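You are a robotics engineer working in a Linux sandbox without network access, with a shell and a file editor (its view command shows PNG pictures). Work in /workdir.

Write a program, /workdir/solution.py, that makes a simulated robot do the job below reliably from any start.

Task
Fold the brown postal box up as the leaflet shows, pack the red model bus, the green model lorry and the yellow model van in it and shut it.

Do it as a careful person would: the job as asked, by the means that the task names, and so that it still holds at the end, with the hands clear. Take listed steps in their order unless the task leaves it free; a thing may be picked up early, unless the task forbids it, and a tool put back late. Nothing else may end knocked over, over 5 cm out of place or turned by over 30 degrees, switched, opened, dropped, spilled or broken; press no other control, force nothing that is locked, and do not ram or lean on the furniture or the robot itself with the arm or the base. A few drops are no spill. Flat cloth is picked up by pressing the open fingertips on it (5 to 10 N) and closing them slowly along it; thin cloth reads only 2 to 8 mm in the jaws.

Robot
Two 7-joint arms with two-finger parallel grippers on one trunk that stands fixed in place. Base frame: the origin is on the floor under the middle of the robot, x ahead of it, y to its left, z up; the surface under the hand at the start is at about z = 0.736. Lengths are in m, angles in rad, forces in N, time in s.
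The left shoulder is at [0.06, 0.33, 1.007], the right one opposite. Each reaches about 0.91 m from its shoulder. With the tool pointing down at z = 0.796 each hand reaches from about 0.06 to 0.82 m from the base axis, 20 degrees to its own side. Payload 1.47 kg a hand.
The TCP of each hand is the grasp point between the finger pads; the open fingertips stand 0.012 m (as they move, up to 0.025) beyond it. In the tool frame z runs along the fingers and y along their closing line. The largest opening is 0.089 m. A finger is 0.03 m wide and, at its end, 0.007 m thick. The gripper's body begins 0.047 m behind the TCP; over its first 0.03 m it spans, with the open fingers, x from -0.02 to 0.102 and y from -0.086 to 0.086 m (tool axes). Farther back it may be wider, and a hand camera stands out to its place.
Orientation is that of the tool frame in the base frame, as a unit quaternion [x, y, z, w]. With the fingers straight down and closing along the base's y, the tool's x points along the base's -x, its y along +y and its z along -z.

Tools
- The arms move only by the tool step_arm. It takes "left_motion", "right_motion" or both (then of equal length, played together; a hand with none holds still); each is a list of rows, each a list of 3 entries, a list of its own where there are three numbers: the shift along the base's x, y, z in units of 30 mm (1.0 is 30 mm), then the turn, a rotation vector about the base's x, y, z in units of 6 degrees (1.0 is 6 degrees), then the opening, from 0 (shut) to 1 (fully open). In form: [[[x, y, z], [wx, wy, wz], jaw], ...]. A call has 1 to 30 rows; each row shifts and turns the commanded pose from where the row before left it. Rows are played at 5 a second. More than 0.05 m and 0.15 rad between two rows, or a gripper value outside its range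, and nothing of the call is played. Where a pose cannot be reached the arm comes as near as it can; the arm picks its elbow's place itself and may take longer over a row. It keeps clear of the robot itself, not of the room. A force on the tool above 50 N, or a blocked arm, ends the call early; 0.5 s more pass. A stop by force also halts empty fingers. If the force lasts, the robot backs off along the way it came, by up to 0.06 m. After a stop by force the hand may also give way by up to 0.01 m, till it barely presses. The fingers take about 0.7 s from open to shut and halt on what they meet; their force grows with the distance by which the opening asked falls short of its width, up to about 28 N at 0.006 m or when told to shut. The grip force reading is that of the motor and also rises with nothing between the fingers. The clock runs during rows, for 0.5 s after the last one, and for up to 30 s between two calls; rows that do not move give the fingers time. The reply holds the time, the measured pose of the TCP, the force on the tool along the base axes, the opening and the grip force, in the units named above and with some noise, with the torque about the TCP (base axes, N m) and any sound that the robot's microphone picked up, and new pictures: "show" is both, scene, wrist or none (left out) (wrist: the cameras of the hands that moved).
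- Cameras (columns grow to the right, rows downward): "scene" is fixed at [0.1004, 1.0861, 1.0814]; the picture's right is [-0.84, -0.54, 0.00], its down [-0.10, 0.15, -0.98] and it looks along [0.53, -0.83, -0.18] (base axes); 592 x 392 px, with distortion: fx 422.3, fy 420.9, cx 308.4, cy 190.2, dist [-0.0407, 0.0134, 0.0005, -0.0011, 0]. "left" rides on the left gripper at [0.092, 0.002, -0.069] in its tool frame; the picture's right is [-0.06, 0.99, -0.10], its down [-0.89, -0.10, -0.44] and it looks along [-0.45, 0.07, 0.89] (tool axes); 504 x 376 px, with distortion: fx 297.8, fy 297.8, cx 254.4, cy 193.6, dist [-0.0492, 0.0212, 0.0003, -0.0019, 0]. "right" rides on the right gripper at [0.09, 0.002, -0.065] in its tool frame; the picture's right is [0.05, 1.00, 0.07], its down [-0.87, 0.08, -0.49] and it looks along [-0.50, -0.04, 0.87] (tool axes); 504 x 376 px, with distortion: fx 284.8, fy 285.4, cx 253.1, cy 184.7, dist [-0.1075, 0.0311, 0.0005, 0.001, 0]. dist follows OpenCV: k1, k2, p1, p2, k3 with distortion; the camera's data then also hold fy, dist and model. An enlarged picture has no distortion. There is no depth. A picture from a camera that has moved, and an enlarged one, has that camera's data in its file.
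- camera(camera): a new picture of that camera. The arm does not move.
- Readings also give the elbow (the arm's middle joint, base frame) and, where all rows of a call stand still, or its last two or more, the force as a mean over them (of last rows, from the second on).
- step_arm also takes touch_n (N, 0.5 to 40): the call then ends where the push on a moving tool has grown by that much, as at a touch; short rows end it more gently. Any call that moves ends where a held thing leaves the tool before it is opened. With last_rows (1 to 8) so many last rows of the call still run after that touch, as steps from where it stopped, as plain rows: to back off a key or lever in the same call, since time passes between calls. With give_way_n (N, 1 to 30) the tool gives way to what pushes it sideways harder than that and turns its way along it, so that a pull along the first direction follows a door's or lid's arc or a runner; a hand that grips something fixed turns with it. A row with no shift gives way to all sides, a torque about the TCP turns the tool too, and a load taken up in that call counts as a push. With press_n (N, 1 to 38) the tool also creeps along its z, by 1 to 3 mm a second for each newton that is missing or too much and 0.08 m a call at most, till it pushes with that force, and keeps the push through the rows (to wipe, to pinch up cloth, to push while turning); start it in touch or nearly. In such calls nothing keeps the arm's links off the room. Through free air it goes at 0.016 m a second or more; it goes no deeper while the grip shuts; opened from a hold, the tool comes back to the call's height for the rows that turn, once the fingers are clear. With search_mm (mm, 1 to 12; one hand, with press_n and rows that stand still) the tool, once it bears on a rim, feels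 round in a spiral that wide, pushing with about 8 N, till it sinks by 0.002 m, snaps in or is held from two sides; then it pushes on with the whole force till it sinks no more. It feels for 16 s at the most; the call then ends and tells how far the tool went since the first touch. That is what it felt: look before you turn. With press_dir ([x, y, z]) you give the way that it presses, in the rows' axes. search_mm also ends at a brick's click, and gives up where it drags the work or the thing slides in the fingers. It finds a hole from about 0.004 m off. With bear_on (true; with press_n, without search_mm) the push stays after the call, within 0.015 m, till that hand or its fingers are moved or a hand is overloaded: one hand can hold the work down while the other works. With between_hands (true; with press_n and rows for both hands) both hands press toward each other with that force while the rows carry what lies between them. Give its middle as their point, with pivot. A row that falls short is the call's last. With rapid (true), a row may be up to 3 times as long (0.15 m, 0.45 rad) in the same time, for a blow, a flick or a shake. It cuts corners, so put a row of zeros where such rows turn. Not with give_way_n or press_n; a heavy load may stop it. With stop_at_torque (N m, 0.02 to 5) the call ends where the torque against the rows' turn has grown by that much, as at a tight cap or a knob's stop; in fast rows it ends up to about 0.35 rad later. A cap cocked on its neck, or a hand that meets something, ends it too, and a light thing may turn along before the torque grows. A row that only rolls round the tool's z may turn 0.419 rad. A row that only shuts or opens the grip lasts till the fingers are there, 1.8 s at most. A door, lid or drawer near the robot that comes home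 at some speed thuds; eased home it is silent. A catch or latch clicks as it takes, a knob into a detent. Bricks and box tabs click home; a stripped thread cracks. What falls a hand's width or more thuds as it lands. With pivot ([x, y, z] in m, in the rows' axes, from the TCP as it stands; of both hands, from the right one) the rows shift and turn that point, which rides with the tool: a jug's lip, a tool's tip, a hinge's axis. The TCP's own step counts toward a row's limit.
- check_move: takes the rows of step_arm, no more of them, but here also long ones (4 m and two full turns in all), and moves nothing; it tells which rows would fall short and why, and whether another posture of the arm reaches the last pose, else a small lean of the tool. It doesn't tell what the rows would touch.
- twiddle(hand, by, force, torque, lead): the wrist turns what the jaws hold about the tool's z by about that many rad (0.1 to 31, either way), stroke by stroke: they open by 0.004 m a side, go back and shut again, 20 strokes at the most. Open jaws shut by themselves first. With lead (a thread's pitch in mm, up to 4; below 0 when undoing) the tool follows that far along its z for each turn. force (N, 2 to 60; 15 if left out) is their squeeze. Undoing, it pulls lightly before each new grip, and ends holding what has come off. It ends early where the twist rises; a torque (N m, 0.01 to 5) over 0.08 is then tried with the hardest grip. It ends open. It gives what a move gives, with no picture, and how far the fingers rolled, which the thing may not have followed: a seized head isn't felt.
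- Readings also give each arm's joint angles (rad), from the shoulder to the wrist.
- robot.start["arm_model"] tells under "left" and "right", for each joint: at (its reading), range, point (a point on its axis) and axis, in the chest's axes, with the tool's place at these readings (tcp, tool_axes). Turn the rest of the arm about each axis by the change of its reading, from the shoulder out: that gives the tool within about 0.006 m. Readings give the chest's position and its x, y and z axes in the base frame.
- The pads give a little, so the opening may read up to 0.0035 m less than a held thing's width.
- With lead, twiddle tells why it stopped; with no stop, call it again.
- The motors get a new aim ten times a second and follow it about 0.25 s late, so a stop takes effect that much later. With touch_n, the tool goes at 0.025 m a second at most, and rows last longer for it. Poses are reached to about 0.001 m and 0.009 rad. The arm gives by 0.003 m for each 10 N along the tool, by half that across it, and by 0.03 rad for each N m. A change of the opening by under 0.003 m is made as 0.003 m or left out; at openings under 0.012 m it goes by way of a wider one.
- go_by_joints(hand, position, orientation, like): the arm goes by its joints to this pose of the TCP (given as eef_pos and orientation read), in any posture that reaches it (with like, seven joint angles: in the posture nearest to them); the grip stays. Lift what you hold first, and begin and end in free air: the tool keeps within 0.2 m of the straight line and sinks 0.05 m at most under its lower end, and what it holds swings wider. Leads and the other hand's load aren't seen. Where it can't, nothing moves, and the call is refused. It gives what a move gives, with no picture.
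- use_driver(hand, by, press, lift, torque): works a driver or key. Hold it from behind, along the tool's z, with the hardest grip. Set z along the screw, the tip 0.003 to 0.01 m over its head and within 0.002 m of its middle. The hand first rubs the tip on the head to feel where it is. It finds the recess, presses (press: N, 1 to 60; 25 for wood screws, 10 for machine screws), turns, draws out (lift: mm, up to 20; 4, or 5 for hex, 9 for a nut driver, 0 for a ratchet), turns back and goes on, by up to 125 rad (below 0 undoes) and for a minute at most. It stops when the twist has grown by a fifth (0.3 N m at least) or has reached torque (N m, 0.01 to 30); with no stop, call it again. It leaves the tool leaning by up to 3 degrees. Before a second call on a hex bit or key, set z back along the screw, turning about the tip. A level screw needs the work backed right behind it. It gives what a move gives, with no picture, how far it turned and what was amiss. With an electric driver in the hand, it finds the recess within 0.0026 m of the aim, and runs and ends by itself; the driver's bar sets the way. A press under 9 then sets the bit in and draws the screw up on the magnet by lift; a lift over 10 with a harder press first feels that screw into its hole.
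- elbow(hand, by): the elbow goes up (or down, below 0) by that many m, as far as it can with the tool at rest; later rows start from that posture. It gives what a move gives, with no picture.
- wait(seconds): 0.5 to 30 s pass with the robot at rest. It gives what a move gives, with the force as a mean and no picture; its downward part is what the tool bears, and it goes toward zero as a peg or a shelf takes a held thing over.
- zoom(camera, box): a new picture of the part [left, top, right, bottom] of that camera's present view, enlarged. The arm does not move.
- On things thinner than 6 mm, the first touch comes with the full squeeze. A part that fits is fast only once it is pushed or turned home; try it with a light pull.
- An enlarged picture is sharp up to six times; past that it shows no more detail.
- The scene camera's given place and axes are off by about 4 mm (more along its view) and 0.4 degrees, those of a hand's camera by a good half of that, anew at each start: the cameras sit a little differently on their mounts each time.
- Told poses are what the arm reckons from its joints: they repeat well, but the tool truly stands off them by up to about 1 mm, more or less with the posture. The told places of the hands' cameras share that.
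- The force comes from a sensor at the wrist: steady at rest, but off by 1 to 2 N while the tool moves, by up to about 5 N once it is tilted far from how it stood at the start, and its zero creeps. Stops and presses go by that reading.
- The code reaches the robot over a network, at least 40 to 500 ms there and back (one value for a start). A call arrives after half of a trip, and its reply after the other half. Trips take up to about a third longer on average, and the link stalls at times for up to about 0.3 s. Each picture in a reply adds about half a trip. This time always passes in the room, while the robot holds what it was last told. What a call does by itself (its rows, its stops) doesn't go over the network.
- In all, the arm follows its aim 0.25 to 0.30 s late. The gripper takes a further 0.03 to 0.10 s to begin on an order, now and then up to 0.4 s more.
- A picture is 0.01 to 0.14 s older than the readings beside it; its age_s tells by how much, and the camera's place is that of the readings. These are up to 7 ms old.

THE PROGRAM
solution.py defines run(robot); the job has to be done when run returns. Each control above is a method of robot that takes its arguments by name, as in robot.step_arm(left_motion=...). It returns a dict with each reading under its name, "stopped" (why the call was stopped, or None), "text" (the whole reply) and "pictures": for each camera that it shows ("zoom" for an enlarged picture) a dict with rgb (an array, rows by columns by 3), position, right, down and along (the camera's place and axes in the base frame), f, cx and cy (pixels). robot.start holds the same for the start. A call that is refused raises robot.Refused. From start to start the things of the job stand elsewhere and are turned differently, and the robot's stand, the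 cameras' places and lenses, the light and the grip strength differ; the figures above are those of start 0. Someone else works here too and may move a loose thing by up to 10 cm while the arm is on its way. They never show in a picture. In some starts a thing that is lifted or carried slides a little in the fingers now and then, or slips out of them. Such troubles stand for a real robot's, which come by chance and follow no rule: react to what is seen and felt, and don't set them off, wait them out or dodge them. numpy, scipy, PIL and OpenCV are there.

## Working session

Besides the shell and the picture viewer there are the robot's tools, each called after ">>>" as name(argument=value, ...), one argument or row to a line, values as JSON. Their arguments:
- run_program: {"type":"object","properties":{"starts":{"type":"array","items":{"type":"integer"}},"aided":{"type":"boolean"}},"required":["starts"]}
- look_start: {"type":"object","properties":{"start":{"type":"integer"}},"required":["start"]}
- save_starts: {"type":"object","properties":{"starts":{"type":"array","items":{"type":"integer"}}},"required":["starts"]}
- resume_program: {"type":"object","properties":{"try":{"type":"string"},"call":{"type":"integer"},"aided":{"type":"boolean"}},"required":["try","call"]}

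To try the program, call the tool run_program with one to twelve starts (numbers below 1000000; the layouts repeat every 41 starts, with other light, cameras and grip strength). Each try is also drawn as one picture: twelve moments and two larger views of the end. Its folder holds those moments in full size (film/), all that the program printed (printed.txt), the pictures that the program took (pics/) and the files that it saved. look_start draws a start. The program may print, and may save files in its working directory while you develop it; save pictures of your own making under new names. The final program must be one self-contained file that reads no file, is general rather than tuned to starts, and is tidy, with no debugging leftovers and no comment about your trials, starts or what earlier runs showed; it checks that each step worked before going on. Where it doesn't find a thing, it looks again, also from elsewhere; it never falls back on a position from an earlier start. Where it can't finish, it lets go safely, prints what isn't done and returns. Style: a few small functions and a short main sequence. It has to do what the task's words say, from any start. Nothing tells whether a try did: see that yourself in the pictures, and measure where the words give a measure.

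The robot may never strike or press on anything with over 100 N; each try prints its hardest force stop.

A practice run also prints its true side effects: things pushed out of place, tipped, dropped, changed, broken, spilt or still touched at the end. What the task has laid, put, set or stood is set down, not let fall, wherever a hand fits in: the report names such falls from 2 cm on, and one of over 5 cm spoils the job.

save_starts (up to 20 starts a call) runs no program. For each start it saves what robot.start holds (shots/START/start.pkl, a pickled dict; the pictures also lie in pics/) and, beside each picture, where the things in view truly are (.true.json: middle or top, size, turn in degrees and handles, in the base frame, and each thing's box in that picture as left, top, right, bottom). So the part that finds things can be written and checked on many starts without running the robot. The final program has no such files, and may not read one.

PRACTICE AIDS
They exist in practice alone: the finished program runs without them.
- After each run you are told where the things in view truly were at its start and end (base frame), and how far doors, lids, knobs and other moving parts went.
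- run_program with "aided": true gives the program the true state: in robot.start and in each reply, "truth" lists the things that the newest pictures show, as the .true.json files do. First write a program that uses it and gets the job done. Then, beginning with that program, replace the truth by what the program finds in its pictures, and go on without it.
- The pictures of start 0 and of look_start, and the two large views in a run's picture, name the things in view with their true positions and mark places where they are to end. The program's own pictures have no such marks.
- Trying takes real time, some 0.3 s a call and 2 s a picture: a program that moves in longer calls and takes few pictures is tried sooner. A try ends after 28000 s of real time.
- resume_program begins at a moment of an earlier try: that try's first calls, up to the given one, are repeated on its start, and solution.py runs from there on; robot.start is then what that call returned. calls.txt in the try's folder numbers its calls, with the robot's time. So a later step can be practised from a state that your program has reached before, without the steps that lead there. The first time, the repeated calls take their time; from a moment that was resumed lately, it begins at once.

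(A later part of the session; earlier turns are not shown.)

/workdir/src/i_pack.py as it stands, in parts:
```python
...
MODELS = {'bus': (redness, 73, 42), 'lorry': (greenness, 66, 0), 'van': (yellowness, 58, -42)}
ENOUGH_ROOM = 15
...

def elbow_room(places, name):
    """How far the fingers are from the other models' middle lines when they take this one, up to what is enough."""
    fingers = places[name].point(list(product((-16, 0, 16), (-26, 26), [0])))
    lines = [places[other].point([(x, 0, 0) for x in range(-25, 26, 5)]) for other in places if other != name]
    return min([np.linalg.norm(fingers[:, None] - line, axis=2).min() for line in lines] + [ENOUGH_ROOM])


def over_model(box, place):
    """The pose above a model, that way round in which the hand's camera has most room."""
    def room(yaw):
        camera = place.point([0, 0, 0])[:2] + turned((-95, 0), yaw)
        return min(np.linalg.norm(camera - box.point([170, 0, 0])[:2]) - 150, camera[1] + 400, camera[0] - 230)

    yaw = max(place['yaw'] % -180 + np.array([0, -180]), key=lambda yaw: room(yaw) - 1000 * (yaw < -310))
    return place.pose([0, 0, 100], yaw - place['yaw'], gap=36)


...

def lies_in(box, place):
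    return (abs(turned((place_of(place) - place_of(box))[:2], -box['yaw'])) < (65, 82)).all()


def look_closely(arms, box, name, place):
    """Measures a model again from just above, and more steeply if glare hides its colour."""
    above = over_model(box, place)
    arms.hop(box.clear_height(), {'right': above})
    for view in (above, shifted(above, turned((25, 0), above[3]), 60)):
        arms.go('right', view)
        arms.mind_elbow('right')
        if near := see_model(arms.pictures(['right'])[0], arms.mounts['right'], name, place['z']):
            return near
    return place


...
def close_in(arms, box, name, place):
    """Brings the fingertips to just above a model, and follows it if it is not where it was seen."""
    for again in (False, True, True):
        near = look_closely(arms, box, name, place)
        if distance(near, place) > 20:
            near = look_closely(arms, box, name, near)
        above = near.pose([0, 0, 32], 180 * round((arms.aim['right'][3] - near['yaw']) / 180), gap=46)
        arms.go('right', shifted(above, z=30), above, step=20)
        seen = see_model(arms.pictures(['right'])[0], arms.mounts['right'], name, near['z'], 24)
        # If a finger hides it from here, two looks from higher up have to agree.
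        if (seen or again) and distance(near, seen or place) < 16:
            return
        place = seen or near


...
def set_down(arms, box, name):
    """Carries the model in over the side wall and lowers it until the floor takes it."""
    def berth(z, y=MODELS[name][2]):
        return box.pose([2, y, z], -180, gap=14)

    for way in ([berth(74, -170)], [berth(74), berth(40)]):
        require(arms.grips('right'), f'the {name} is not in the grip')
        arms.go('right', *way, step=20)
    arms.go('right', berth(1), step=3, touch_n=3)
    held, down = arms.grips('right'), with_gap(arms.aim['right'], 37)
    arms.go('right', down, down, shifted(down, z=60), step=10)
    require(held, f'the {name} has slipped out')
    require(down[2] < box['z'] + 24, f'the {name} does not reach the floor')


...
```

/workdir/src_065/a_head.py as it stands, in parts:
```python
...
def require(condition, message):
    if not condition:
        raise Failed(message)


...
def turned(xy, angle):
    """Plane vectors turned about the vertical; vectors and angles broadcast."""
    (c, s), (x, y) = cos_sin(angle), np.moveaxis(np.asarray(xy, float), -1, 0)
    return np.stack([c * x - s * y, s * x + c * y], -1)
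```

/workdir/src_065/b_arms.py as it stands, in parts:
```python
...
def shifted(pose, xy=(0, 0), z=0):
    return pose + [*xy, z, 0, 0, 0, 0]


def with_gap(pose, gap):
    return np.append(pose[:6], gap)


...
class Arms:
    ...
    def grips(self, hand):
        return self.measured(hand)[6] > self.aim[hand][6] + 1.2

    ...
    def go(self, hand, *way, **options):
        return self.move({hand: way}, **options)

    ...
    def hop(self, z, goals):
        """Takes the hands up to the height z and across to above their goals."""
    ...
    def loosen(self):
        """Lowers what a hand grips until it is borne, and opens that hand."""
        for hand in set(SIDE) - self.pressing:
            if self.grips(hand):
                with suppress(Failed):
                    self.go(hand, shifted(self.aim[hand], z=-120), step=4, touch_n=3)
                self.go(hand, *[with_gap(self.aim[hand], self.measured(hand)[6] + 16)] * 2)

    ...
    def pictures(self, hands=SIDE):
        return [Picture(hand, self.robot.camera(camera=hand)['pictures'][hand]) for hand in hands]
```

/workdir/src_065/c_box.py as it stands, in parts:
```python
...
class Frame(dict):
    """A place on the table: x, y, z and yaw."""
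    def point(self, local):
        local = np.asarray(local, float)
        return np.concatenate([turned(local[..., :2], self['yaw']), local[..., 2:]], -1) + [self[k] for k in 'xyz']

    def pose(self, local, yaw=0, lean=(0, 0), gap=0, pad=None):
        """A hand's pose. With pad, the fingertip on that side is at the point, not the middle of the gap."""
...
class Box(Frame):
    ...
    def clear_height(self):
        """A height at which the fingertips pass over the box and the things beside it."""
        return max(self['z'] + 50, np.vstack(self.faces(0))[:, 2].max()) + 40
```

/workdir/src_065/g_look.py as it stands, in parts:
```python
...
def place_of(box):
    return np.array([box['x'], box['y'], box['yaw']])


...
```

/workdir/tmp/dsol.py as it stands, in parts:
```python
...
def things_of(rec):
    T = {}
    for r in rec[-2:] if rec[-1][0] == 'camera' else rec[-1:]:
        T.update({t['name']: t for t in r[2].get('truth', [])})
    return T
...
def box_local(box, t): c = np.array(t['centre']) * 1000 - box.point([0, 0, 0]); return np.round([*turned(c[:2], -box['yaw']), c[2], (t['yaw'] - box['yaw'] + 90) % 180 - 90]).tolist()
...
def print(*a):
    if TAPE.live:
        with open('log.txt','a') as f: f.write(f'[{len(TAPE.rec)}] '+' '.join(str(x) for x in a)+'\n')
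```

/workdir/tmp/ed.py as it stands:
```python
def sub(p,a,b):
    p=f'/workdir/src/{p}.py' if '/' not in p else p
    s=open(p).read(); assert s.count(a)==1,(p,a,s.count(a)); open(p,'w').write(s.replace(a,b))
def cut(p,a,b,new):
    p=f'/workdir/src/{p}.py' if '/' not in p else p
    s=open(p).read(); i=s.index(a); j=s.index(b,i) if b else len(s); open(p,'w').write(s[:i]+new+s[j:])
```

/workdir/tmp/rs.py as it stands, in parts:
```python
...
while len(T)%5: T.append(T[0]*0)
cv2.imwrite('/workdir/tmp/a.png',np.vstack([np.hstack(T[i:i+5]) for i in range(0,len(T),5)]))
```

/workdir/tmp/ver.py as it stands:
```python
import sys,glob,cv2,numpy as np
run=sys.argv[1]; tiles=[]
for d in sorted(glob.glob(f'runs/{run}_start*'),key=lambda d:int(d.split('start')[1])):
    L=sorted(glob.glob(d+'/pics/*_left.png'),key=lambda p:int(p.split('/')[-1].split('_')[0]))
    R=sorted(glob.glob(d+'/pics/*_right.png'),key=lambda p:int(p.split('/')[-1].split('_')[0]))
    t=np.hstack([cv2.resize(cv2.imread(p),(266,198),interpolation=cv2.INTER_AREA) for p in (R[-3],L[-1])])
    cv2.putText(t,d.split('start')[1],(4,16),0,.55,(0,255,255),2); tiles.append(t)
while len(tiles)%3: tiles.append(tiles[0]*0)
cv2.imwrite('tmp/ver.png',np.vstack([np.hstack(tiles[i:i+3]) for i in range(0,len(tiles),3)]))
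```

```bash
cd /workdir && cat > tmp/e9.py <<'E'
import sys; sys.path.insert(0,'/workdir/tmp')
from ed import *
cut('i_pack','def elbow_room','def over_model','''def fingers_at(place):
    """Where the fingers stand to take a model."""
    return place.point(list(product((-16, 0, 16), (-26, 26), [0])))


def elbow_room(places, name):
    """How far the fingers are from the other models' middle lines when they take this one, up to what is enough."""
    fingers = fingers_at(places[name])
    lines = [places[other].point([(x, 0, 0) for x in range(-25, 26, 5)]) for other in places if other != name]
    return min([np.linalg.norm(fingers[:, None] - line, axis=2).min() for line in lines] + [ENOUGH_ROOM])


def outside_walls(box, points):
    """How far points are outside the box's walls; below 0 inside them."""
    return (abs(turned((points - place_of(box))[..., :2], -box['yaw'])) - (70, 86.5)).max(-1)


def lies_in(box, place):
    return outside_walls(box, place_of(place)) < -5


def by_a_wall(box, place):
    """Tells whether the fingers would meet a wall, or grip it together with the model."""
    outside = outside_walls(box, fingers_at(place))
    return outside.min() < 10 and outside.max() > -10


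''')
cut('i_pack','''def lies_in(box, place):
    return (abs''','def look_closely','''def lift(arms, box, name, gap, height):
    """Grips the model beside which the fingertips have touched down, and lifts it."""
    grip = shifted(arms.aim['right'], z=4)
    arms.go('right', grip)
    require(grip[2] < box['z'] + 27, f'something is in the way beside the {name}')
    arms.go('right', *[with_gap(grip, gap)] * 2, shifted(with_gap(grip, gap), z=height), step=10)
    require(arms.grips('right'), f'the {name} is not in the grip')


def draw_clear(arms, box, name, place):
    """Takes a model by its ends and sets it down farther from the wall. Returns its new place."""
    sides, length = turned([(0, 1), (0, -1)], place['yaw']), MODELS[name][1]
    away = sides[abs(outside_walls(box, place.point([(0, 30, 0), (0, -30, 0)]))).argmax()]
    above = shifted(with_gap(over_model(box, Frame(place, yaw=place['yaw'] + 90)), length + 15), 11 * away, -45)
    arms.hop(box.clear_height(), {'right': above})
    arms.go('right', above)
    arms.go('right', shifted(above, z=-67), step=3, touch_n=4)
    lift(arms, box, name, length - 15, 10)
    arms.go('right', shifted(arms.aim['right'], 35 * away), step=5, touch_n=5)
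    arms.loosen()
    return Frame(place, x=place['x'] + 35 * away[0], y=place['y'] + 35 * away[1])


''')
sub('i_pack','''            near = look_closely(arms, box, name, near)
''','''            near = look_closely(arms, box, name, near)
        if by_a_wall(box, near):
            near = look_closely(arms, box, name, draw_clear(arms, box, name, near))
            require(not by_a_wall(box, near), f'the {name} lies against a wall of the box')
''')
E
python3 tmp/e9.py && cat > dev/wall.py <<'E'


# ===== development only: lets a carried model fall on the side wall, to exercise the recovery
_set_down, BUDGET = set_down, [2]
def set_down(arms, box, name):
    rng = np.random.default_rng(int(arms.last['clock'] * 10))
    if BUDGET[0] and rng.random() < .8 and arms.grips('right'):
        BUDGET[0] -= 1
        y = -86.5 + rng.uniform(-16, 16)
        arms.go('right', box.pose([2, -170, 74], -180, gap=14), box.pose([2, y, 74], -180, gap=14), step=20)
        here = arms.aim['right']
        arms.go('right', *[with_gap(here, 60)] * 3, shifted(here, z=30))
        arms.pictures(['right'])
        print('  DROP', name, round(y), [(box_local(box, t), t['tilt']) for k, t in things_of(TAPE.rec).items() if k.endswith(name)])
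    _set_down(arms, box, name)
_dc = draw_clear
def draw_clear(arms, box, name, place):
    tr = [t for k, t in things_of(TAPE.rec).items() if k.endswith(name)]
    print('  DRAW', name, 'seen', np.round([*turned((place_of(place) - place_of(box))[:2], -box['yaw']), (place['yaw'] - box['yaw'] + 90) % 180 - 90]).tolist(), [(box_local(box, t), t['tilt']) for t in tr])
    return _dc(arms, box, name, place)
_lift = lift
def lift(arms, box, name, gap, height):
    if gap > 20: print('  ends at z', round(arms.aim['right'][2] - box['z']))
    _lift(arms, box, name, gap, height)
E
X=dev/wall.py ./mk2 0 && echo ok; awk 'length>120' src/*.py
```

```text
ok
```

```bash
cd /workdir && cat > tmp/e10.py <<'E'
import sys; sys.path.insert(0,'/workdir/tmp')
from ed import *
sub('i_pack','''    grip = shifted(arms.aim['right'], z=4)
    arms.go('right', grip)
    require(grip[2] < box['z'] + 27, f'something is in the way beside the {name}')
    arms.go('right', *[with_gap(grip, 14)] * 2, shifted(with_gap(grip, 14), z=60), step=10)
''','''    lift(arms, box, name, 14, 60)
''')
sub('i_pack','''    for way in ([berth(74, -170)], [berth(74), berth(40)]):
        require(arms.grips('right'), f'the {name} is not in the grip')
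        arms.go('right', *way, step=20)
''','''    arms.go('right', berth(74, -170), step=20)
    require(arms.grips('right'), f'the {name} has slipped out')
    arms.go('right', berth(74), berth(40), step=20)
''')
E
python3 tmp/e10.py && X=dev/wall.py ./mk2 0 && echo ok; sed -n 82,200p src/i_pack.py
```

```text
ok
            if place := see_model(picture, arms.mounts['right'], name, box['z'] + 9, slack):
                seen.setdefault(name, place)
        if len(places) == len(names):
            break
    require(places or glimpses, f'the {" and the ".join(names)} cannot be found')
    return glimpses | places


def fingers_at(place):
    """Where the fingers stand to take a model."""
    return place.point(list(product((-16, 0, 16), (-26, 26), [0])))


def elbow_room(places, name):
    """How far the fingers are from the other models' middle lines when they take this one, up to what is enough."""
    fingers = fingers_at(places[name])
    lines = [places[other].point([(x, 0, 0) for x in range(-25, 26, 5)]) for other in places if other != name]
    return min([np.linalg.norm(fingers[:, None] - line, axis=2).min() for line in lines] + [ENOUGH_ROOM])


def outside_walls(box, points):
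    """How far points are outside the box's walls; below 0 inside them."""
    return (abs(turned((points - place_of(box))[..., :2], -box['yaw'])) - (70, 86.5)).max(-1)


def lies_in(box, place):
    return outside_walls(box, place_of(place)) < -5


def by_a_wall(box, place):
    """Tells whether the fingers would meet a wall, or grip it together with the model."""
    outside = outside_walls(box, fingers_at(place))
    return outside.min() < 10 and outside.max() > -10


def over_model(box, place):
    """The pose above a model, that way round in which the hand's camera has most room."""
    def room(yaw):
        camera = place.point([0, 0, 0])[:2] + turned((-95, 0), yaw)
        return min(np.linalg.norm(camera - box.point([170, 0, 0])[:2]) - 150, camera[1] + 400, camera[0] - 230)

    yaw = max(place['yaw'] % -180 + np.array([0, -180]), key=lambda yaw: room(yaw) - 1000 * (yaw < -310))
    return place.pose([0, 0, 100], yaw - place['yaw'], gap=36)


def stroke(arms, box, place, z, end):
    """Runs the fingertips along a model's line at the height z, to that far past its middle."""
    above, along = with_gap(over_model(box, place), 12), turned((1, 0), (place['yaw'] + 90) % 180 - 90)
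    arms.hop(box.clear_height(), {'right': shifted(above, -58 * along)})
    arms.go('right', *(shifted(above, x * along, z - 100) for x in (-58, end)), step=5, touch_n=4)


def tip_over(arms, box, place):
    """Lays a model flat that has come to stand on end."""
    stroke(arms, box, place, 48, 55)


def push_clear(arms, box, place):
    """Pushes a model out from beside a neighbour."""
    stroke(arms, box, place, 12, -10)


def lift(arms, box, name, gap, height):
    """Grips the model beside which the fingertips have touched down, and lifts it."""
    grip = shifted(arms.aim['right'], z=4)
    arms.go('right', grip)
    require(grip[2] < box['z'] + 27, f'something is in the way beside the {name}')
    arms.go('right', *[with_gap(grip, gap)] * 2, shifted(with_gap(grip, gap), z=height), step=10)
    require(arms.grips('right'), f'the {name} is not in the grip')


def draw_clear(arms, box, name, place):
    """Takes a model by its ends and sets it down farther from the wall. Returns its new place."""
    sides, length = turned([(0, 1), (0, -1)], place['yaw']), MODELS[name][1]
    away = sides[abs(outside_walls(box, place.point([(0, 30, 0), (0, -30, 0)]))).argmax()]
    above = shifted(with_gap(over_model(box, Frame(place, yaw=place['yaw'] + 90)), length + 15), 11 * away, -45)
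    arms.hop(box.clear_height(), {'right': above})
    arms.go('right', above)
    arms.go('right', shifted(above, z=-67), step=3, touch_n=4)
    lift(arms, box, name, length - 15, 10)
    arms.go('right', shifted(arms.aim['right'], 35 * away), step=5, touch_n=5)
    arms.loosen()
    return Frame(place, x=place['x'] + 35 * away[0], y=place['y'] + 35 * away[1])


def look_closely(arms, box, name, place):
    """Measures a model again from just above, and more steeply if glare hides its colour."""
    above = over_model(box, place)
    arms.hop(box.clear_height(), {'right': above})
    for view in (above, shifted(above, turned((25, 0), above[3]), 60)):
        arms.go('right', view)
        arms.mind_elbow('right')
        if near := see_model(arms.pictures(['right'])[0], arms.mounts['right'], name, place['z']):
            return near
    return place


def distance(a, b):
    return np.hypot(a['x'] - b['x'], a['y'] - b['y'])


def close_in(arms, box, name, place):
    """Brings the fingertips to just above a model, and follows it if it is not where it was seen."""
    for again in (False, True, True):
        near = look_closely(arms, box, name, place)
        if distance(near, place) > 20:
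            near = look_closely(arms, box, name, near)
        if by_a_wall(box, near):
            near = look_closely(arms, box, name, draw_clear(arms, box, name, near))
            require(not by_a_wall(box, near), f'the {name} lies against a wall of the box')
        above = near.pose([0, 0, 32], 180 * round((arms.aim['right'][3] - near['yaw']) / 180), gap=46)
        arms.go('right', shifted(above, z=30), above, step=20)
        seen = see_model(arms.pictures(['right'])[0], arms.mounts['right'], name, near['z'], 24)
        # If a finger hides it from here, two looks from higher up have to agree.
        if (seen or again) and distance(near, seen or place) < 16:
            return
        place = seen or near
```

>>> run_program(
  starts=[4129,4140,4135,4103,4112,4119,4124],
  aided=true,
)

```text
start 4129: the program ran to its end; ended at 1363 s after 532 calls; force stops 0; side effects: none; picture: runs/066_start4129/film.png
truly, at the start (base frame, m): brown postal box middle [0.437, 0.216, 0.733], turned -89.0 degrees; red model bus middle [0.379, -0.11, 0.752], turned -100.0 degrees; brown postal box inside top [0.438, 0.216, 0.734], turned -89.0 degrees; green model lorry middle [0.45, -0.128, 0.752], turned 63.0 degrees; yellow model van middle [0.333, -0.073, 0.752], turned -106.0 degrees; model board middle [0.38, -0.091, 0.736], turned -119.0 degrees; light tent light switch middle [0.432, -0.366, 0.835], turned to -10.0 degrees (shut -10.0, open 10.0); brown postal box left side middle [0.435, 0.328, 0.733], turned to -0.0 degrees (shut 90.0, open 0.0); brown postal box back wall middle [0.534, 0.218, 0.733], turned to -0.0 degrees (shut 90.0, open 0.0); brown postal box left back ear middle [0.531, 0.33, 0.733], turned to 0.0 degrees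 (shut 90.0, open 0.0); brown postal box front wall middle [0.339, 0.214, 0.733], turned to -0.0 degrees (shut 90.0, open 0.0); brown postal box left front ear middle [0.337, 0.326, 0.733], turned to -0.0 degrees (shut 90.0, open 0.0); brown postal box wall top middle [0.311, 0.214, 0.733], turned to -0.0 degrees (shut 90.0, open 0.0); brown postal box right side middle [0.439, 0.104, 0.733], turned to -0.0 degrees (shut 90.0, open 0.0); brown postal box right front ear middle [0.341, 0.102, 0.733], turned to -0.0 degrees (shut 90.0, open 0.0); brown postal box lid middle [0.626, 0.219, 0.733], turned to 0.0 degrees (shut 90.0, open 0.0)
truly, at the end (base frame, m): brown postal box middle [0.424, 0.155, 0.733], turned -90.0 degrees; brown postal box left lid wing middle [0.427, 0.234, 0.762], turned to 98.7 degrees (shut 90.0, open 0.0); brown postal box right lid wing middle [0.427, 0.075, 0.762], turned to 96.1 degrees (shut 90.0, open 0.0); brown postal box left side middle [0.424, 0.242, 0.758], turned to 89.8 degrees (shut 90.0, open 0.0); brown postal box right side middle [0.424, 0.069, 0.758], turned to 89.5 degrees (shut 90.0, open 0.0); brown postal box lid middle [0.43, 0.155, 0.781], turned to 92.9 degrees (shut 90.0, open 0.0); brown postal box back wall middle [0.496, 0.155, 0.758], turned to 89.6 degrees (shut 90.0, open 0.0); brown postal box wall top middle [0.356, 0.155, 0.784], turned to 86.4 degrees (shut 90.0, open 0.0); brown postal box inner wall middle [0.36, 0.155, 0.759], turned to 92.8 degrees (shut 90.0, open 0.0); brown postal box lid flap middle [0.363, 0.155, 0.757], turned to 87.2 degrees (shut 90.0, open 0.0); brown postal box front wall middle [0.352, 0.155, 0.758], turned to 89.4 degrees (shut 90.0, open 0.0); model board middle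 [0.38, -0.092, 0.736], turned -119.0 degrees; light tent light switch middle [0.435, -0.368, 0.835], turned to -10.0 degrees (shut -10.0, open 10.0); postal box leaflet middle [0.7, 0.61, 0.864], turned -83.0 degrees
truly, parts that move: light tent light switch turns from -10 (shut) to 10 (open) degrees: -10 at the start, -10 to -10 on the way, -10 at the end; brown postal box left side turns from 90 (shut) to 0 (open) degrees: -0 at the start, -0 to 149.5 on the way, 89.8 at the end; brown postal box back wall turns from 90 (shut) to 0 (open) degrees: -0 at the start, -0.1 to 90.5 on the way, 89.6 at the end; brown postal box left back ear turns from 90 (shut) to 0 (open) degrees: 0 at the start, -38.9 to 159 on the way, 89.6 at the end; brown postal box front wall turns from 90 (shut) to 0 (open) degrees: -0 at the start, -0 to 90.6 on the way, 89.4 at the end; brown postal box left front ear turns from 90 (shut) to 0 (open) degrees: -0 at the start, -38.9 to 158.7 on the way, 89.6 at the end; brown postal box wall top turns from 90 (shut) to 0 (open) degrees: -0 at the start, -1.9 to 87.6 on the way, 86.4 at the end; brown postal box right side turns from 90 (shut) to 0 (open) degrees: -0 at the start, -0 to 151.5 on the way, 89.5 at the end

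start 4140: the program ran to its end; ended at 1145 s after 508 calls; force stops 0; side effects: none; picture: runs/066_start4140/film.png
truly, at the start (base frame, m): brown postal box middle [0.393, 0.163, 0.742], turned -110.0 degrees; red model bus middle [0.36, -0.206, 0.76], turned 175.0 degrees; brown postal box inside top [0.395, 0.162, 0.743], turned -110.0 degrees; green model lorry middle [0.364, -0.084, 0.762], turned -6.0 degrees; yellow model van middle [0.38, -0.147, 0.761], turned 133.0 degrees; brown postal box left side middle [0.432, 0.268, 0.742], turned to -0.0 degrees (shut 90.0, open 0.0); brown postal box left back ear middle [0.523, 0.234, 0.742], turned to 0.0 degrees (shut 90.0, open 0.0); brown postal box back wall middle [0.485, 0.129, 0.742], turned to -0.0 degrees (shut 90.0, open 0.0); brown postal box left front ear middle [0.341, 0.302, 0.742], turned to -0.0 degrees (shut 90.0, open 0.0); model board middle [0.363, -0.153, 0.745], turned -20.0 degrees; brown postal box left lid wing middle [0.609, 0.191, 0.742], turned to 0.0 degrees (shut 90.0, open 0.0); brown postal box front wall middle [0.302, 0.196, 0.742], turned to -0.0 degrees (shut 90.0, open 0.0); brown postal box lid middle [0.571, 0.097, 0.742], turned to 0.0 degrees (shut 90.0, open 0.0); brown postal box wall top middle [0.275, 0.206, 0.742], turned to -0.0 degrees (shut 90.0, open 0.0); brown postal box inner wall middle [0.248, 0.216, 0.742], turned to -0.0 degrees (shut 90.0, open 0.0); brown postal box right side middle [0.354, 0.057, 0.742], turned to -0.0 degrees (shut 90.0, open 0.0)
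truly, at the end (base frame, m): brown postal box right lid wing middle [0.382, 0.029, 0.771], turned to 98.8 degrees (shut 90.0, open 0.0); brown postal box left lid wing middle [0.377, 0.187, 0.771], turned to 98.0 degrees (shut 90.0, open 0.0); brown postal box right side middle [0.379, 0.021, 0.768], turned to 89.5 degrees (shut 90.0, open 0.0); brown postal box left side middle [0.374, 0.195, 0.768], turned to 89.8 degrees (shut 90.0, open 0.0); brown postal box lid middle [0.382, 0.108, 0.79], turned to 93.3 degrees (shut 90.0, open 0.0); brown postal box wall top middle [0.308, 0.106, 0.793], turned to 85.2 degrees (shut 90.0, open 0.0); brown postal box back wall middle [0.448, 0.11, 0.768], turned to 88.9 degrees (shut 90.0, open 0.0); brown postal box lid flap middle [0.316, 0.106, 0.767], turned to 86.7 degrees (shut 90.0, open 0.0); brown postal box inner wall middle [0.312, 0.106, 0.768], turned to 94.0 degrees (shut 90.0, open 0.0); brown postal box front wall middle [0.305, 0.106, 0.768], turned to 89.5 degrees (shut 90.0, open 0.0); model board middle [0.363, -0.153, 0.745], turned -20.0 degrees
truly, parts that move: brown postal box left side turns from 90 (shut) to 0 (open) degrees: -0 at the start, -0 to 149.6 on the way, 89.8 at the end; brown postal box left back ear turns from 90 (shut) to 0 (open) degrees: 0 at the start, -39.2 to 158.7 on the way, 89.5 at the end; brown postal box back wall turns from 90 (shut) to 0 (open) degrees: -0 at the start, -0.1 to 90.5 on the way, 88.9 at the end; brown postal box left front ear turns from 90 (shut) to 0 (open) degrees: -0 at the start, -39.3 to 159.4 on the way, 89.6 at the end; brown postal box left lid wing turns from 90 (shut) to 0 (open) degrees: 0 at the start, 0 to 167.3 on the way, 98 at the end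; brown postal box front wall turns from 90 (shut) to 0 (open) degrees: -0 at the start, -0 to 90.6 on the way, 89.5 at the end; brown postal box lid turns from 90 (shut) to 0 (open) degrees: 0 at the start, -0.5 to 93.3 on the way, 93.3 at the end; brown postal box wall top turns from 90 (shut) to 0 (open) degrees: -0 at the start, -1.9 to 86.7 on the way, 85.2 at the end

start 4135: the program ran to its end; ended at 1116 s after 520 calls; force stops 0; side effects: none; picture: runs/066_start4135/film.png
truly, at the start (base frame, m): brown postal box middle [0.495, 0.128, 0.738], turned 60.0 degrees; red model bus middle [0.396, -0.155, 0.756], turned -9.0 degrees; brown postal box inside top [0.494, 0.129, 0.739], turned 60.0 degrees; green model lorry middle [0.313, -0.236, 0.756], turned -132.0 degrees; yellow model van middle [0.355, -0.195, 0.756], turned -51.0 degrees; brown postal box back wall middle [0.411, 0.176, 0.738], turned to -0.0 degrees (shut 90.0, open 0.0); model board middle [0.351, -0.199, 0.741], turned -46.0 degrees; brown postal box left back ear middle [0.356, 0.078, 0.738], turned to 0.0 degrees (shut 90.0, open 0.0); brown postal box left side middle [0.44, 0.03, 0.738], turned to -0.0 degrees (shut 90.0, open 0.0); brown postal box right back ear middle [0.467, 0.273, 0.738], turned to 0.0 degrees (shut 90.0, open 0.0); brown postal box lid middle [0.331, 0.221, 0.738], turned to 0.0 degrees (shut 90.0, open 0.0); brown postal box right side middle [0.551, 0.225, 0.738], turned to -0.0 degrees (shut 90.0, open 0.0); brown postal box front wall middle [0.58, 0.08, 0.738], turned to -0.0 degrees (shut 90.0, open 0.0); brown postal box left lid wing middle [0.278, 0.135, 0.738], turned to 0.0 degrees (shut 90.0, open 0.0); brown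 postal box right lid wing middle [0.378, 0.311, 0.738], turned to 0.0 degrees (shut 90.0, open 0.0); brown postal box left front ear middle [0.525, -0.018, 0.738], turned to -0.0 degrees (shut 90.0, open 0.0)
truly, at the end (base frame, m): brown postal box right lid wing middle [0.347, 0.014, 0.767], turned to 97.4 degrees (shut 90.0, open 0.0); brown postal box left lid wing middle [0.346, 0.172, 0.767], turned to 97.7 degrees (shut 90.0, open 0.0); brown postal box right side middle [0.344, 0.006, 0.763], turned to 89.4 degrees (shut 90.0, open 0.0); brown postal box left side middle [0.344, 0.18, 0.763], turned to 89.6 degrees (shut 90.0, open 0.0); brown postal box lid middle [0.349, 0.093, 0.786], turned to 92.1 degrees (shut 90.0, open 0.0); brown postal box back wall middle [0.416, 0.093, 0.763], turned to 90.0 degrees (shut 90.0, open 0.0); brown postal box wall top middle [0.275, 0.093, 0.789], turned to 87.1 degrees (shut 90.0, open 0.0); brown postal box lid flap middle [0.283, 0.093, 0.763], turned to 88.1 degrees (shut 90.0, open 0.0); brown postal box inner wall middle [0.279, 0.093, 0.764], turned to 92.1 degrees (shut 90.0, open 0.0); brown postal box front wall middle [0.272, 0.093, 0.763], turned to 89.4 degrees (shut 90.0, open 0.0); model board middle [0.352, -0.199, 0.741], turned -46.0 degrees; small yellow t-shirt middle [0.478, 0.566, 0.766], its own corners (two of the hem, then the upper outer ends) [[0.425, 0.546, 0.738], [0.434, 0.609, 0.738], [0.454, 0.66, 0.737], [0.524, 0.551, 0.737]], the middle of its top edge [0.463, 0.616, 0.769], 21% lying open; postal box leaflet middle [0.713, 0.499, 0.869], turned -79.0 degrees
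truly, parts that move: brown postal box back wall turns from 90 (shut) to 0 (open) degrees: -0 at the start, -0.6 to 90.5 on the way, 90 at the end; brown postal box left back ear turns from 90 (shut) to 0 (open) degrees: 0 at the start, -41.5 to 161.7 on the way, 89.6 at the end; brown postal box left side turns from 90 (shut) to 0 (open) degrees: -0 at the start, -0 to 150.2 on the way, 89.6 at the end; brown postal box right back ear turns from 90 (shut) to 0 (open) degrees: 0 at the start, -51.8 to 159.5 on the way, 89.6 at the end; brown postal box lid turns from 90 (shut) to 0 (open) degrees: 0 at the start, -0.3 to 92.1 on the way, 92.1 at the end; brown postal box right side turns from 90 (shut) to 0 (open) degrees: -0 at the start, -0 to 152.8 on the way, 89.4 at the end; brown postal box front wall turns from 90 (shut) to 0 (open) degrees: -0 at the start, -0 to 90.6 on the way, 89.4 at the end; brown postal box left lid wing turns from 90 (shut) to 0 (open) degrees: 0 at the start, 0 to 166.4 on the way, 97.7 at the end

start 4103: the program ran to its end; ended at 1149 s after 499 calls; force stops 0; side effects: none; picture: runs/066_start4103/film.png
truly, at the start (base frame, m): brown postal box middle [0.434, 0.306, 0.738], turned 31.0 degrees; red model bus middle [0.365, -0.086, 0.756], turned 135.0 degrees; brown postal box inside top [0.433, 0.307, 0.739], turned 31.0 degrees; green model lorry middle [0.44, -0.045, 0.757], turned -26.0 degrees; yellow model van middle [0.474, -0.003, 0.757], turned -170.0 degrees; model board middle [0.429, -0.04, 0.741], turned 129.0 degrees; brown postal box inner wall middle [0.515, 0.174, 0.738], turned to -0.0 degrees (shut 90.0, open 0.0); brown postal box back wall middle [0.384, 0.389, 0.738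], turned to -0.0 degrees (shut 90.0, open 0.0); brown postal box wall top middle [0.5, 0.198, 0.738], turned to -0.0 degrees (shut 90.0, open 0.0); brown postal box left back ear middle [0.288, 0.33, 0.738], turned to 0.0 degrees (shut 90.0, open 0.0); brown postal box lid middle [0.336, 0.468, 0.738], turned to 0.0 degrees (shut 90.0, open 0.0); brown postal box right back ear middle [0.48, 0.447, 0.738], turned to 0.0 degrees (shut 90.0, open 0.0); brown postal box left side middle [0.338, 0.248, 0.738], turned to -0.0 degrees (shut 90.0, open 0.0); brown postal box front wall middle [0.485, 0.223, 0.738], turned to -0.0 degrees (shut 90.0, open 0.0); brown postal box left front ear middle [0.389, 0.164, 0.738], turned to -0.0 degrees (shut 90.0, open 0.0); brown postal box right side middle [0.53, 0.364, 0.738], turned to -0.0 degrees (shut 90.0, open 0.0)
truly, at the end (base frame, m): brown postal box left back ear middle [0.384, 0.245, 0.764], turned to 89.6 degrees (shut 90.0, open 0.0); brown postal box right lid wing middle [0.374, 0.092, 0.767], turned to 96.9 degrees (shut 90.0, open 0.0); brown postal box right side middle [0.373, 0.085, 0.763], turned to 89.5 degrees (shut 90.0, open 0.0); brown postal box lid middle [0.347, 0.168, 0.786], turned to 92.5 degrees (shut 90.0, open 0.0); brown postal box back wall middle [0.409, 0.192, 0.763], turned to 89.5 degrees (shut 90.0, open 0.0); brown postal box left lid wing middle [0.316, 0.241, 0.767], turned to 97.0 degrees (shut 90.0, open 0.0); brown postal box left side middle [0.31, 0.246, 0.763], turned to 89.5 degrees (shut 90.0, open 0.0); model board middle [0.43, -0.04, 0.741], turned 129.0 degrees; brown postal box wall top middle [0.278, 0.141, 0.789], turned to 85.2 degrees (shut 90.0, open 0.0);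 brown postal box lid flap middle [0.285, 0.143, 0.763], turned to 87.6 degrees (shut 90.0, open 0.0); brown postal box inner wall middle [0.282, 0.142, 0.764], turned to 93.9 degrees (shut 90.0, open 0.0); brown postal box front wall middle [0.275, 0.139, 0.763], turned to 89.5 degrees (shut 90.0, open 0.0)
truly, parts that move: brown postal box inner wall turns from 90 (shut) to 0 (open) degrees: -0 at the start, -0 to 144.7 on the way, 93.9 at the end; brown postal box back wall turns from 90 (shut) to 0 (open) degrees: -0 at the start, -0.2 to 90.5 on the way, 89.5 at the end; brown postal box wall top turns from 90 (shut) to 0 (open) degrees: -0 at the start, -1.9 to 86.6 on the way, 85.2 at the end; brown postal box left back ear turns from 90 (shut) to 0 (open) degrees: 0 at the start, -35.9 to 159.2 on the way, 89.6 at the end; brown postal box lid turns from 90 (shut) to 0 (open) degrees: 0 at the start, -0.5 to 92.5 on the way, 92.5 at the end; brown postal box right back ear turns from 90 (shut) to 0 (open) degrees: 0 at the start, -38.6 to 160.3 on the way, 89.6 at the end; brown postal box left side turns from 90 (shut) to 0 (open) degrees: -0 at the start, -0 to 148.8 on the way, 89.5 at the end; brown postal box front wall turns from 90 (shut) to 0 (open) degrees: -0 at the start, -0 to 90.5 on the way, 89.5 at the end

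start 4112: the program ran to its end; ended at 1017 s after 453 calls; force stops 0; side effects: none; picture: runs/066_start4112/film.png
truly, at the start (base frame, m): brown postal box middle [0.572, 0.149, 0.747], turned -91.0 degrees; red model bus middle [0.661, -0.153, 0.765], turned -123.0 degrees; brown postal box inside top [0.573, 0.149, 0.748], turned -91.0 degrees; green model lorry middle [0.547, -0.069, 0.764], turned -135.0 degrees; yellow model van middle [0.622, -0.097, 0.765], turned -63.0 degrees; light tent light switch middle [0.532, -0.418, 0.849], turned to -10.0 degrees (shut -10.0, open 10.0); brown postal box left front ear middle [0.476, 0.262, 0.747], turned to -0.0 degrees (shut 90.0, open 0.0); brown postal box inner wall middle [0.417, 0.151, 0.747], turned to -0.0 degrees (shut 90.0, open 0.0); brown postal box wall top middle [0.446, 0.151, 0.747], turned to -0.0 degrees (shut 90.0, open 0.0); model board middle [0.607, -0.118, 0.75], turned 53.0 degrees; brown postal box front wall middle [0.474, 0.15, 0.747], turned to -0.0 degrees (shut 90.0, open 0.0); brown postal box right front ear middle [0.473, 0.038, 0.747], turned to -0.0 degrees (shut 90.0, open 0.0); brown postal box left side middle [0.573, 0.261, 0.747], turned to -0.0 degrees (shut 90.0, open 0.0); brown postal box right side middle [0.57, 0.037, 0.747], turned to -0.0 degrees (shut 90.0, open 0.0); brown postal box left back ear middle [0.67, 0.26, 0.747], turned to 0.0 degrees (shut 90.0, open 0.0); brown postal box right back ear middle [0.667, 0.036, 0.747], turned to 0.0 degrees (shut 90.0, open 0.0)
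truly, at the end (base frame, m): brown postal box left lid wing middle [0.454, 0.224, 0.778], turned to 96.6 degrees (shut 90.0, open 0.0); brown postal box right lid wing middle [0.447, 0.065, 0.778], turned to 96.3 degrees (shut 90.0, open 0.0); brown postal box left side middle [0.45, 0.231, 0.772], turned to 89.4 degrees (shut 90.0, open 0.0); brown postal box right side middle [0.442, 0.058, 0.772], turned to 89.4 degrees (shut 90.0, open 0.0); brown postal box lid middle [0.453, 0.144, 0.797], turned to 92.9 degrees (shut 90.0, open 0.0); brown postal box back wall middle [0.519, 0.141, 0.772], turned to 87.6 degrees (shut 90.0, open 0.0); brown postal box wall top middle [0.378, 0.148, 0.798], turned to 86.6 degrees (shut 90.0, open 0.0); brown postal box lid flap middle [0.386, 0.148, 0.776], turned to 86.8 degrees (shut 90.0, open 0.0); brown postal box inner wall middle [0.382, 0.148, 0.773], turned to 92.6 degrees (shut 90.0, open 0.0); brown postal box front wall middle [0.375, 0.148, 0.772], turned to 89.4 degrees (shut 90.0, open 0.0); model board middle [0.608, -0.118, 0.75], turned 53.0 degrees
truly, parts that move: light tent light switch turns from -10 (shut) to 10 (open) degrees: -10 at the start, -10 to -10 on the way, -10 at the end; brown postal box left front ear turns from 90 (shut) to 0 (open) degrees: -0 at the start, -27.9 to 159.2 on the way, 89.6 at the end; brown postal box inner wall turns from 90 (shut) to 0 (open) degrees: -0 at the start, -0.3 to 144 on the way, 92.6 at the end; brown postal box wall top turns from 90 (shut) to 0 (open) degrees: -0 at the start, -1.1 to 87.9 on the way, 86.6 at the end; brown postal box front wall turns from 90 (shut) to 0 (open) degrees: -0 at the start, -0 to 90.6 on the way, 89.4 at the end; brown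 postal box right front ear turns from 90 (shut) to 0 (open) degrees: -0 at the start, -33.6 to 159.7 on the way, 89.6 at the end; brown postal box left side turns from 90 (shut) to 0 (open) degrees: -0 at the start, -0 to 146.9 on the way, 89.4 at the end; brown postal box right side turns from 90 (shut) to 0 (open) degrees: -0 at the start, -0 to 148.2 on the way, 89.4 at the end

start 4119: the program ran to its end; ended at 1334 s after 531 calls; force stops 0; side effects: none; picture: runs/066_start4119/film.png
truly, at the start (base frame, m): brown postal box middle [0.401, 0.238, 0.742], turned 6.0 degrees; red model bus middle [0.47, -0.027, 0.761], turned -117.0 degrees; brown postal box inside top [0.401, 0.24, 0.743], turned 6.0 degrees; green model lorry middle [0.355, -0.016, 0.76], turned -119.0 degrees; yellow model van middle [0.395, -0.044, 0.761], turned -137.0 degrees; model board middle [0.4, -0.032, 0.745], turned -98.0 degrees; brown postal box right back ear middle [0.501, 0.347, 0.742], turned to 0.0 degrees (shut 90.0, open 0.0); brown postal box right lid wing middle [0.48, 0.441, 0.742], turned to 0.0 degrees (shut 90.0, open 0.0); brown postal box back wall middle [0.39, 0.335, 0.742], turned to -0.0 degrees (shut 90.0, open 0.0); brown postal box lid middle [0.38, 0.426, 0.742], turned to 0.0 degrees (shut 90.0, open 0.0); brown postal box right side middle [0.512, 0.251, 0.742], turned to -0.0 degrees (shut 90.0, open 0.0); brown postal box inner wall middle [0.418, 0.085, 0.742], turned to -0.0 degrees (shut 90.0, open 0.0); brown postal box lid flap middle [0.37, 0.513, 0.742], turned to 0.0 degrees (shut 90.0, open 0.0); brown postal box wall top middle [0.415, 0.113, 0.742], turned to -0.0 degrees (shut 90.0, open 0.0); brown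 postal box left lid wing middle [0.279, 0.418, 0.742], turned to 0.0 degrees (shut 90.0, open 0.0); postal box leaflet middle [0.776, 0.462, 0.873], turned -92.0 degrees
truly, at the end (base frame, m): brown postal box lid middle [0.436, 0.187, 0.792], turned to 93.2 degrees (shut 90.0, open 0.0); brown postal box left lid wing middle [0.434, 0.266, 0.773], turned to 97.4 degrees (shut 90.0, open 0.0); brown postal box left side middle [0.43, 0.273, 0.768], turned to 89.4 degrees (shut 90.0, open 0.0); brown postal box right lid wing middle [0.432, 0.107, 0.773], turned to 97.9 degrees (shut 90.0, open 0.0); brown postal box right side middle [0.428, 0.1, 0.768], turned to 89.4 degrees (shut 90.0, open 0.0); brown postal box back wall middle [0.502, 0.186, 0.768], turned to 87.6 degrees (shut 90.0, open 0.0); brown postal box wall top middle [0.36, 0.187, 0.793], turned to 86.1 degrees (shut 90.0, open 0.0); brown postal box lid flap middle [0.369, 0.187, 0.77], turned to 86.5 degrees (shut 90.0, open 0.0); brown postal box inner wall middle [0.364, 0.187, 0.768], turned to 93.1 degrees (shut 90.0, open 0.0); model board middle [0.401, -0.031, 0.745], turned -98.0 degrees; brown postal box front wall middle [0.357, 0.187, 0.768], turned to 89.4 degrees (shut 90.0, open 0.0); postal box leaflet middle [0.778, 0.463, 0.873], turned -92.0 degrees
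truly, parts that move: brown postal box right back ear turns from 90 (shut) to 0 (open) degrees: 0 at the start, -48.5 to 159.4 on the way, 89.4 at the end; brown postal box right lid wing turns from 90 (shut) to 0 (open) degrees: 0 at the start, 0 to 167.1 on the way, 97.9 at the end; brown postal box back wall turns from 90 (shut) to 0 (open) degrees: -0 at the start, -0.4 to 90.5 on the way, 87.6 at the end; brown postal box lid turns from 90 (shut) to 0 (open) degrees: 0 at the start, -0.4 to 93.2 on the way, 93.2 at the end; brown postal box right side turns from 90 (shut) to 0 (open) degrees: -0 at the start, -0 to 151.9 on the way, 89.4 at the end; brown postal box inner wall turns from 90 (shut) to 0 (open) degrees: -0 at the start, -0 to 146 on the way, 93.1 at the end; brown postal box lid flap turns from 90 (shut) to 0 (open) degrees: 0 at the start, 0 to 136.9 on the way, 86.5 at the end; brown postal box wall top turns from 90 (shut) to 0 (open) degrees: -0 at the start, -1.8 to 87.2 on the way, 86.1 at the end

start 4124: the program ran to its end; ended at 1094 s after 476 calls; force stops 0; side effects: none; picture: runs/066_start4124/film.png
truly, at the start (base frame, m): brown postal box middle [0.572, 0.155, 0.735], turned -87.0 degrees; red model bus middle [0.422, -0.133, 0.753], turned -94.0 degrees; brown postal box inside top [0.574, 0.155, 0.737], turned -87.0 degrees; green model lorry middle [0.473, -0.162, 0.753], turned 81.0 degrees; yellow model van middle [0.54, -0.132, 0.754], turned -126.0 degrees; model board middle [0.489, -0.154, 0.738], turned 90.0 degrees; brown postal box wall top middle [0.446, 0.148, 0.735], turned to -0.0 degrees (shut 90.0, open 0.0); brown postal box inner wall middle [0.418, 0.146, 0.735], turned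 to -0.0 degrees (shut 90.0, open 0.0); brown postal box front wall middle [0.475, 0.149, 0.735], turned to -0.0 degrees (shut 90.0, open 0.0); light tent light switch middle [0.424, -0.446, 0.838], turned to -10.0 degrees (shut -10.0, open 10.0); brown postal box right front ear middle [0.481, 0.037, 0.735], turned to -0.0 degrees (shut 90.0, open 0.0); brown postal box left front ear middle [0.468, 0.261, 0.735], turned to -0.0 degrees (shut 90.0, open 0.0); brown postal box right side middle [0.578, 0.043, 0.735], turned to -0.0 degrees (shut 90.0, open 0.0); brown postal box left side middle [0.566, 0.267, 0.735], turned to -0.0 degrees (shut 90.0, open 0.0); brown postal box back wall middle [0.669, 0.16, 0.735], turned to -0.0 degrees (shut 90.0, open 0.0); brown postal box right back ear middle [0.675, 0.048, 0.735], turned to 0.0 degrees (shut 90.0, open 0.0)
truly, at the end (base frame, m): brown postal box left lid wing middle [0.411, 0.22, 0.765], turned to 97.9 degrees (shut 90.0, open 0.0); brown postal box right lid wing middle [0.404, 0.061, 0.765], turned to 97.8 degrees (shut 90.0, open 0.0); brown postal box left side middle [0.409, 0.227, 0.761], turned to 89.4 degrees (shut 90.0, open 0.0); brown postal box right side middle [0.401, 0.054, 0.761], turned to 89.4 degrees (shut 90.0, open 0.0); brown postal box lid middle [0.41, 0.14, 0.784], turned to 92.0 degrees (shut 90.0, open 0.0); brown postal box back wall middle [0.477, 0.138, 0.761], turned to 90.1 degrees (shut 90.0, open 0.0); brown postal box wall top middle [0.337, 0.143, 0.786], turned to 86.2 degrees (shut 90.0, open 0.0); brown postal box lid flap middle [0.344, 0.143, 0.76], turned to 88.2 degrees (shut 90.0, open 0.0); brown postal box inner wall middle [0.34, 0.143, 0.761], turned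 to 93.0 degrees (shut 90.0, open 0.0); brown postal box front wall middle [0.333, 0.144, 0.761], turned to 89.4 degrees (shut 90.0, open 0.0); model board middle [0.489, -0.154, 0.738], turned 90.0 degrees
truly, parts that move: brown postal box wall top turns from 90 (shut) to 0 (open) degrees: -0 at the start, -1.8 to 87.5 on the way, 86.2 at the end; brown postal box inner wall turns from 90 (shut) to 0 (open) degrees: -0 at the start, -0 to 145.4 on the way, 93 at the end; brown postal box front wall turns from 90 (shut) to 0 (open) degrees: -0 at the start, -0 to 90.6 on the way, 89.4 at the end; light tent light switch turns from -10 (shut) to 10 (open) degrees: -10 at the start, -10 to -10 on the way, -10 at the end; brown postal box right front ear turns from 90 (shut) to 0 (open) degrees: -0 at the start, -31.9 to 159.4 on the way, 89.6 at the end; brown postal box left front ear turns from 90 (shut) to 0 (open) degrees: -0 at the start, -31.9 to 158.7 on the way, 89.6 at the end; brown postal box right side turns from 90 (shut) to 0 (open) degrees: -0 at the start, -0 to 147.8 on the way, 89.4 at the end; brown postal box left side turns from 90 (shut) to 0 (open) degrees: -0 at the start, -0 to 147.8 on the way, 89.4 at the end
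```

```bash
cd /workdir; ./sm 066 30; python3 tmp/ver.py 066
```

```text
== 4103 s s s s s s LS86 RS86 aj12 IW84 IW67 IW94 FL37 v:-6,-41,15,0 l:2,-3,14,0 b:-1,43,16,0T92 LID92 [499] end 1148.0 
   [339] goal [348 172  21] strain 50.0 8.0
   [364]   DROP bus -78 [([1.0, -43.0, 14.0, 5.0], 180)]
   [365] A step was broken off: the bus has slipped out.
   [368] goal [348 172  21] strain 12.0 8.0
   [405]   DROP bus -91 [([1.0, -146.0, 16.0, 12.0], 61)]
   [406] A step was broken off: the bus has slipped out.
   [409] goal [348 172  21] strain 9.0 8.0
   [438] goal [348 172  21] strain 10.0 8.0
   [456] goal [348 172  21] strain 15.0 8.0
   [478] goal [348 172  21] strain 15.0 8.0
== 4112 s LS85 RS86 IW84 IW69 LS89 RS89 IW92 FL38 LW97 b:-1,42,13,0T180 l:4,-1,13,0 v:8,-42,13,0 LID93 [453] end 1017.0 
   [334]   DROP bus -80 [([-0.0, -51.0, 13.0, 7.0], 180)]
   [335] A step was broken off: the bus has slipped out.
   [356]   DRAW bus seen [-0.0, -50.0, 6.0] [([-4.0, -50.0, 13.0, 7.0], 180)]
   [359]   ends at z 4
   [432] look 0.84x2 at 451,147,-2 e 2.8,0.4,-0.1 BW 34/nan
== 4119 s s s s LS85 RS88 aj12 IW86 IW68 IW93 FL39 LW98 l:4,0,13,-1 v:-5,-41,13,0 b:-4,41,16,0T92 LID93 FL86 [531] end 1332.8 
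   [276] look 0.96x2 at 360,163,0 e -14.7,0.5,-0.2 FLR -34/0 LW 93/98
   [295] look 0.94x2 at 360,163,0 e -14.6,0.5,-0.2 FLR -34/0 RW 96/nan
   [310] look 0.95x2 at 361,163,0 e -14.7,0.3,-0.2 FLR -34/0 FL 54/nan
   [347]   DROP bus -76 [([-1.0, -44.0, 14.0, -15.0], 180)]
   [348] A step was broken off: the bus has slipped out.
   [390]   DROP bus -92 [([-6.0, -98.0, 13.0, -6.0], 92)]
   [391] A step was broken off: the bus has slipped out.
   [477]   DRAW bus seen [-11.0, -104.0, -5.0] [([-6.0, -106.0, 13.0, -5.0], 92)]
   [482]   ends at z 0
== 4124 s LS86 RS86 aj13 IW84 IW67 LS89 IW93 FL38 LW98 b:-6,43,14,0T180 l:3,1,13,1 v:-1,-40,14,1 LID92 [476] end 1093.9 
   [311]   DROP bus -77 [([6.0, -49.0, 14.0, 10.0], 180)]
   [312] A step was broken off: the bus has slipped out.
   [332]   DRAW bus seen [4.0, -53.0, 12.0] [([4.0, -48.0, 14.0, 11.0], 180)]
   [335]   ends at z 5
   [360]   DROP bus -89 [([-10.0, -90.0, 63.0, 1.0], 179)]
   [361] A step was broken off: the bus has slipped out.
   [383]   DRAW bus seen [-43.0, -110.0, -1.0] [([-39.0, -109.0, 11.0, -2.0], 180)]
   [387]   ends at z 0
   [409] look 0.76x2 at 415,142,-2 e -0.1,0.3,-0.3 BW 32/nan
== 4129 s LS87 RS88 aj11 IW85 IW68 IW92 FL36 LW99 RW64 l? v? b:-5,43,13,0T180 LID93 [532] end 1361.4 
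   [255]    ! fold_wing>overfold the right forearm leant on something, up to 27 N
   [255]    ! fold_wing>overfold stopped in row 18 (right hand): the arm was blocked (forearm on something outside)
   [255] A step was broken off: stopped in row 18 (right hand): the arm was blocked (forearm on something outside)
   [256]    ! look>look>attempt the right forearm leant on something, up to 8 N
   [257]    ! look>look>attempt the right forearm leant on something, up to 6 N
   [338]   DROP bus -99 []
   [339] A step was broken off: the bus has slipped out.
   [343] look 0.87x2 seen 431,157,0 BW 33/nan
   [366] look 0.93x2 seen 432,157,-0 BW 33/nan
   [381]   DROP van -72 []
   [382] A step was broken off: the van has slipped out.
   [385] look 0.89x2 seen 432,157,-0 BW 33/nan
   [407]   DRAW van seen [-5.0, -72.0, 0.0] []
   [412]   ends at z 3
   [442] look 0.89x2 seen 432,158,-0 BW 33/nan
   [467] A step was broken off: the bus is not in the grip.
   [486]   DRAW bus seen [-56.0, -119.0, -12.0] [([-53.0, -119.0, 10.0, -12.0], 180)]
   [490]   ends at z 0
== 4135 s s s s s s LS86 RS88 aj10 IW83 IW66 IW92 aj15 FL39 LW98 RW98 b:1,43,14,0 l:3,2,14,0 v:-1,-42,15,0 LID92 FL88 [520] end 1116.1 
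   [304] look 0.95x2 at 358,115,1 e -15.6,0.2,-0.3 FLR -33/0 LW 95/98
   [323] look 0.94x2 at 358,115,0 e -15.3,0.8,-0.1 FLR -33/0 RW 99/98
   [338] look 0.93x2 at 358,115,1 e -15.5,0.9,-0.3 FLR -33/0 FL 51/nan
   [368]   DROP bus -79 [([2.0, -49.0, 14.0, 13.0], 180)]
   [369] A step was broken off: the bus has slipped out.
   [389]   DRAW bus seen [4.0, -49.0, 12.0] [([2.0, -49.0, 14.0, 13.0], 180)]
   [392]   ends at z 6
   [418]   DROP bus -82 [([-3.0, -48.0, 14.0, 3.0], 0)]
   [419] A step was broken off: the bus has slipped out.
== 4140 s LS86 RS87 aj12 IW84 IW68 IW94 FL40 LW98 RW99 b:-2,42,13,0 l:0,0,14,0 v:-1,-42,14,0 LID93 FL87 [508] end 1144.2 
   [278] look 0.93x2 at 372,123,0 e -13.7,0.5,0.1 FLR -32/0 RW 98/99
   [293] look 0.94x2 at 372,123,0 e -13.5,0.1,0.2 FLR -32/0 FL 54/nan
   [351]   DROP lorry -80 [([-7.0, -64.0, 14.0, -3.0], 92)]
   [352] A step was broken off: the lorry has slipped out.
   [380]   DRAW lorry seen [2.0, -67.0, 0.0] [([-6.0, -65.0, 14.0, -3.0], 92)]
   [384]   ends at z 3
   [410]   DROP lorry -85 [([5.0, -69.0, 14.0, 1.0], 0)]
   [411] A step was broken off: the lorry has slipped out.
   [437]   DRAW lorry seen [-3.0, -69.0, -2.0] [([-2.0, -69.0, 14.0, -1.0], 0)]
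   [441]   ends at z 4
Tue Jan  5 00:31:18 2027
```

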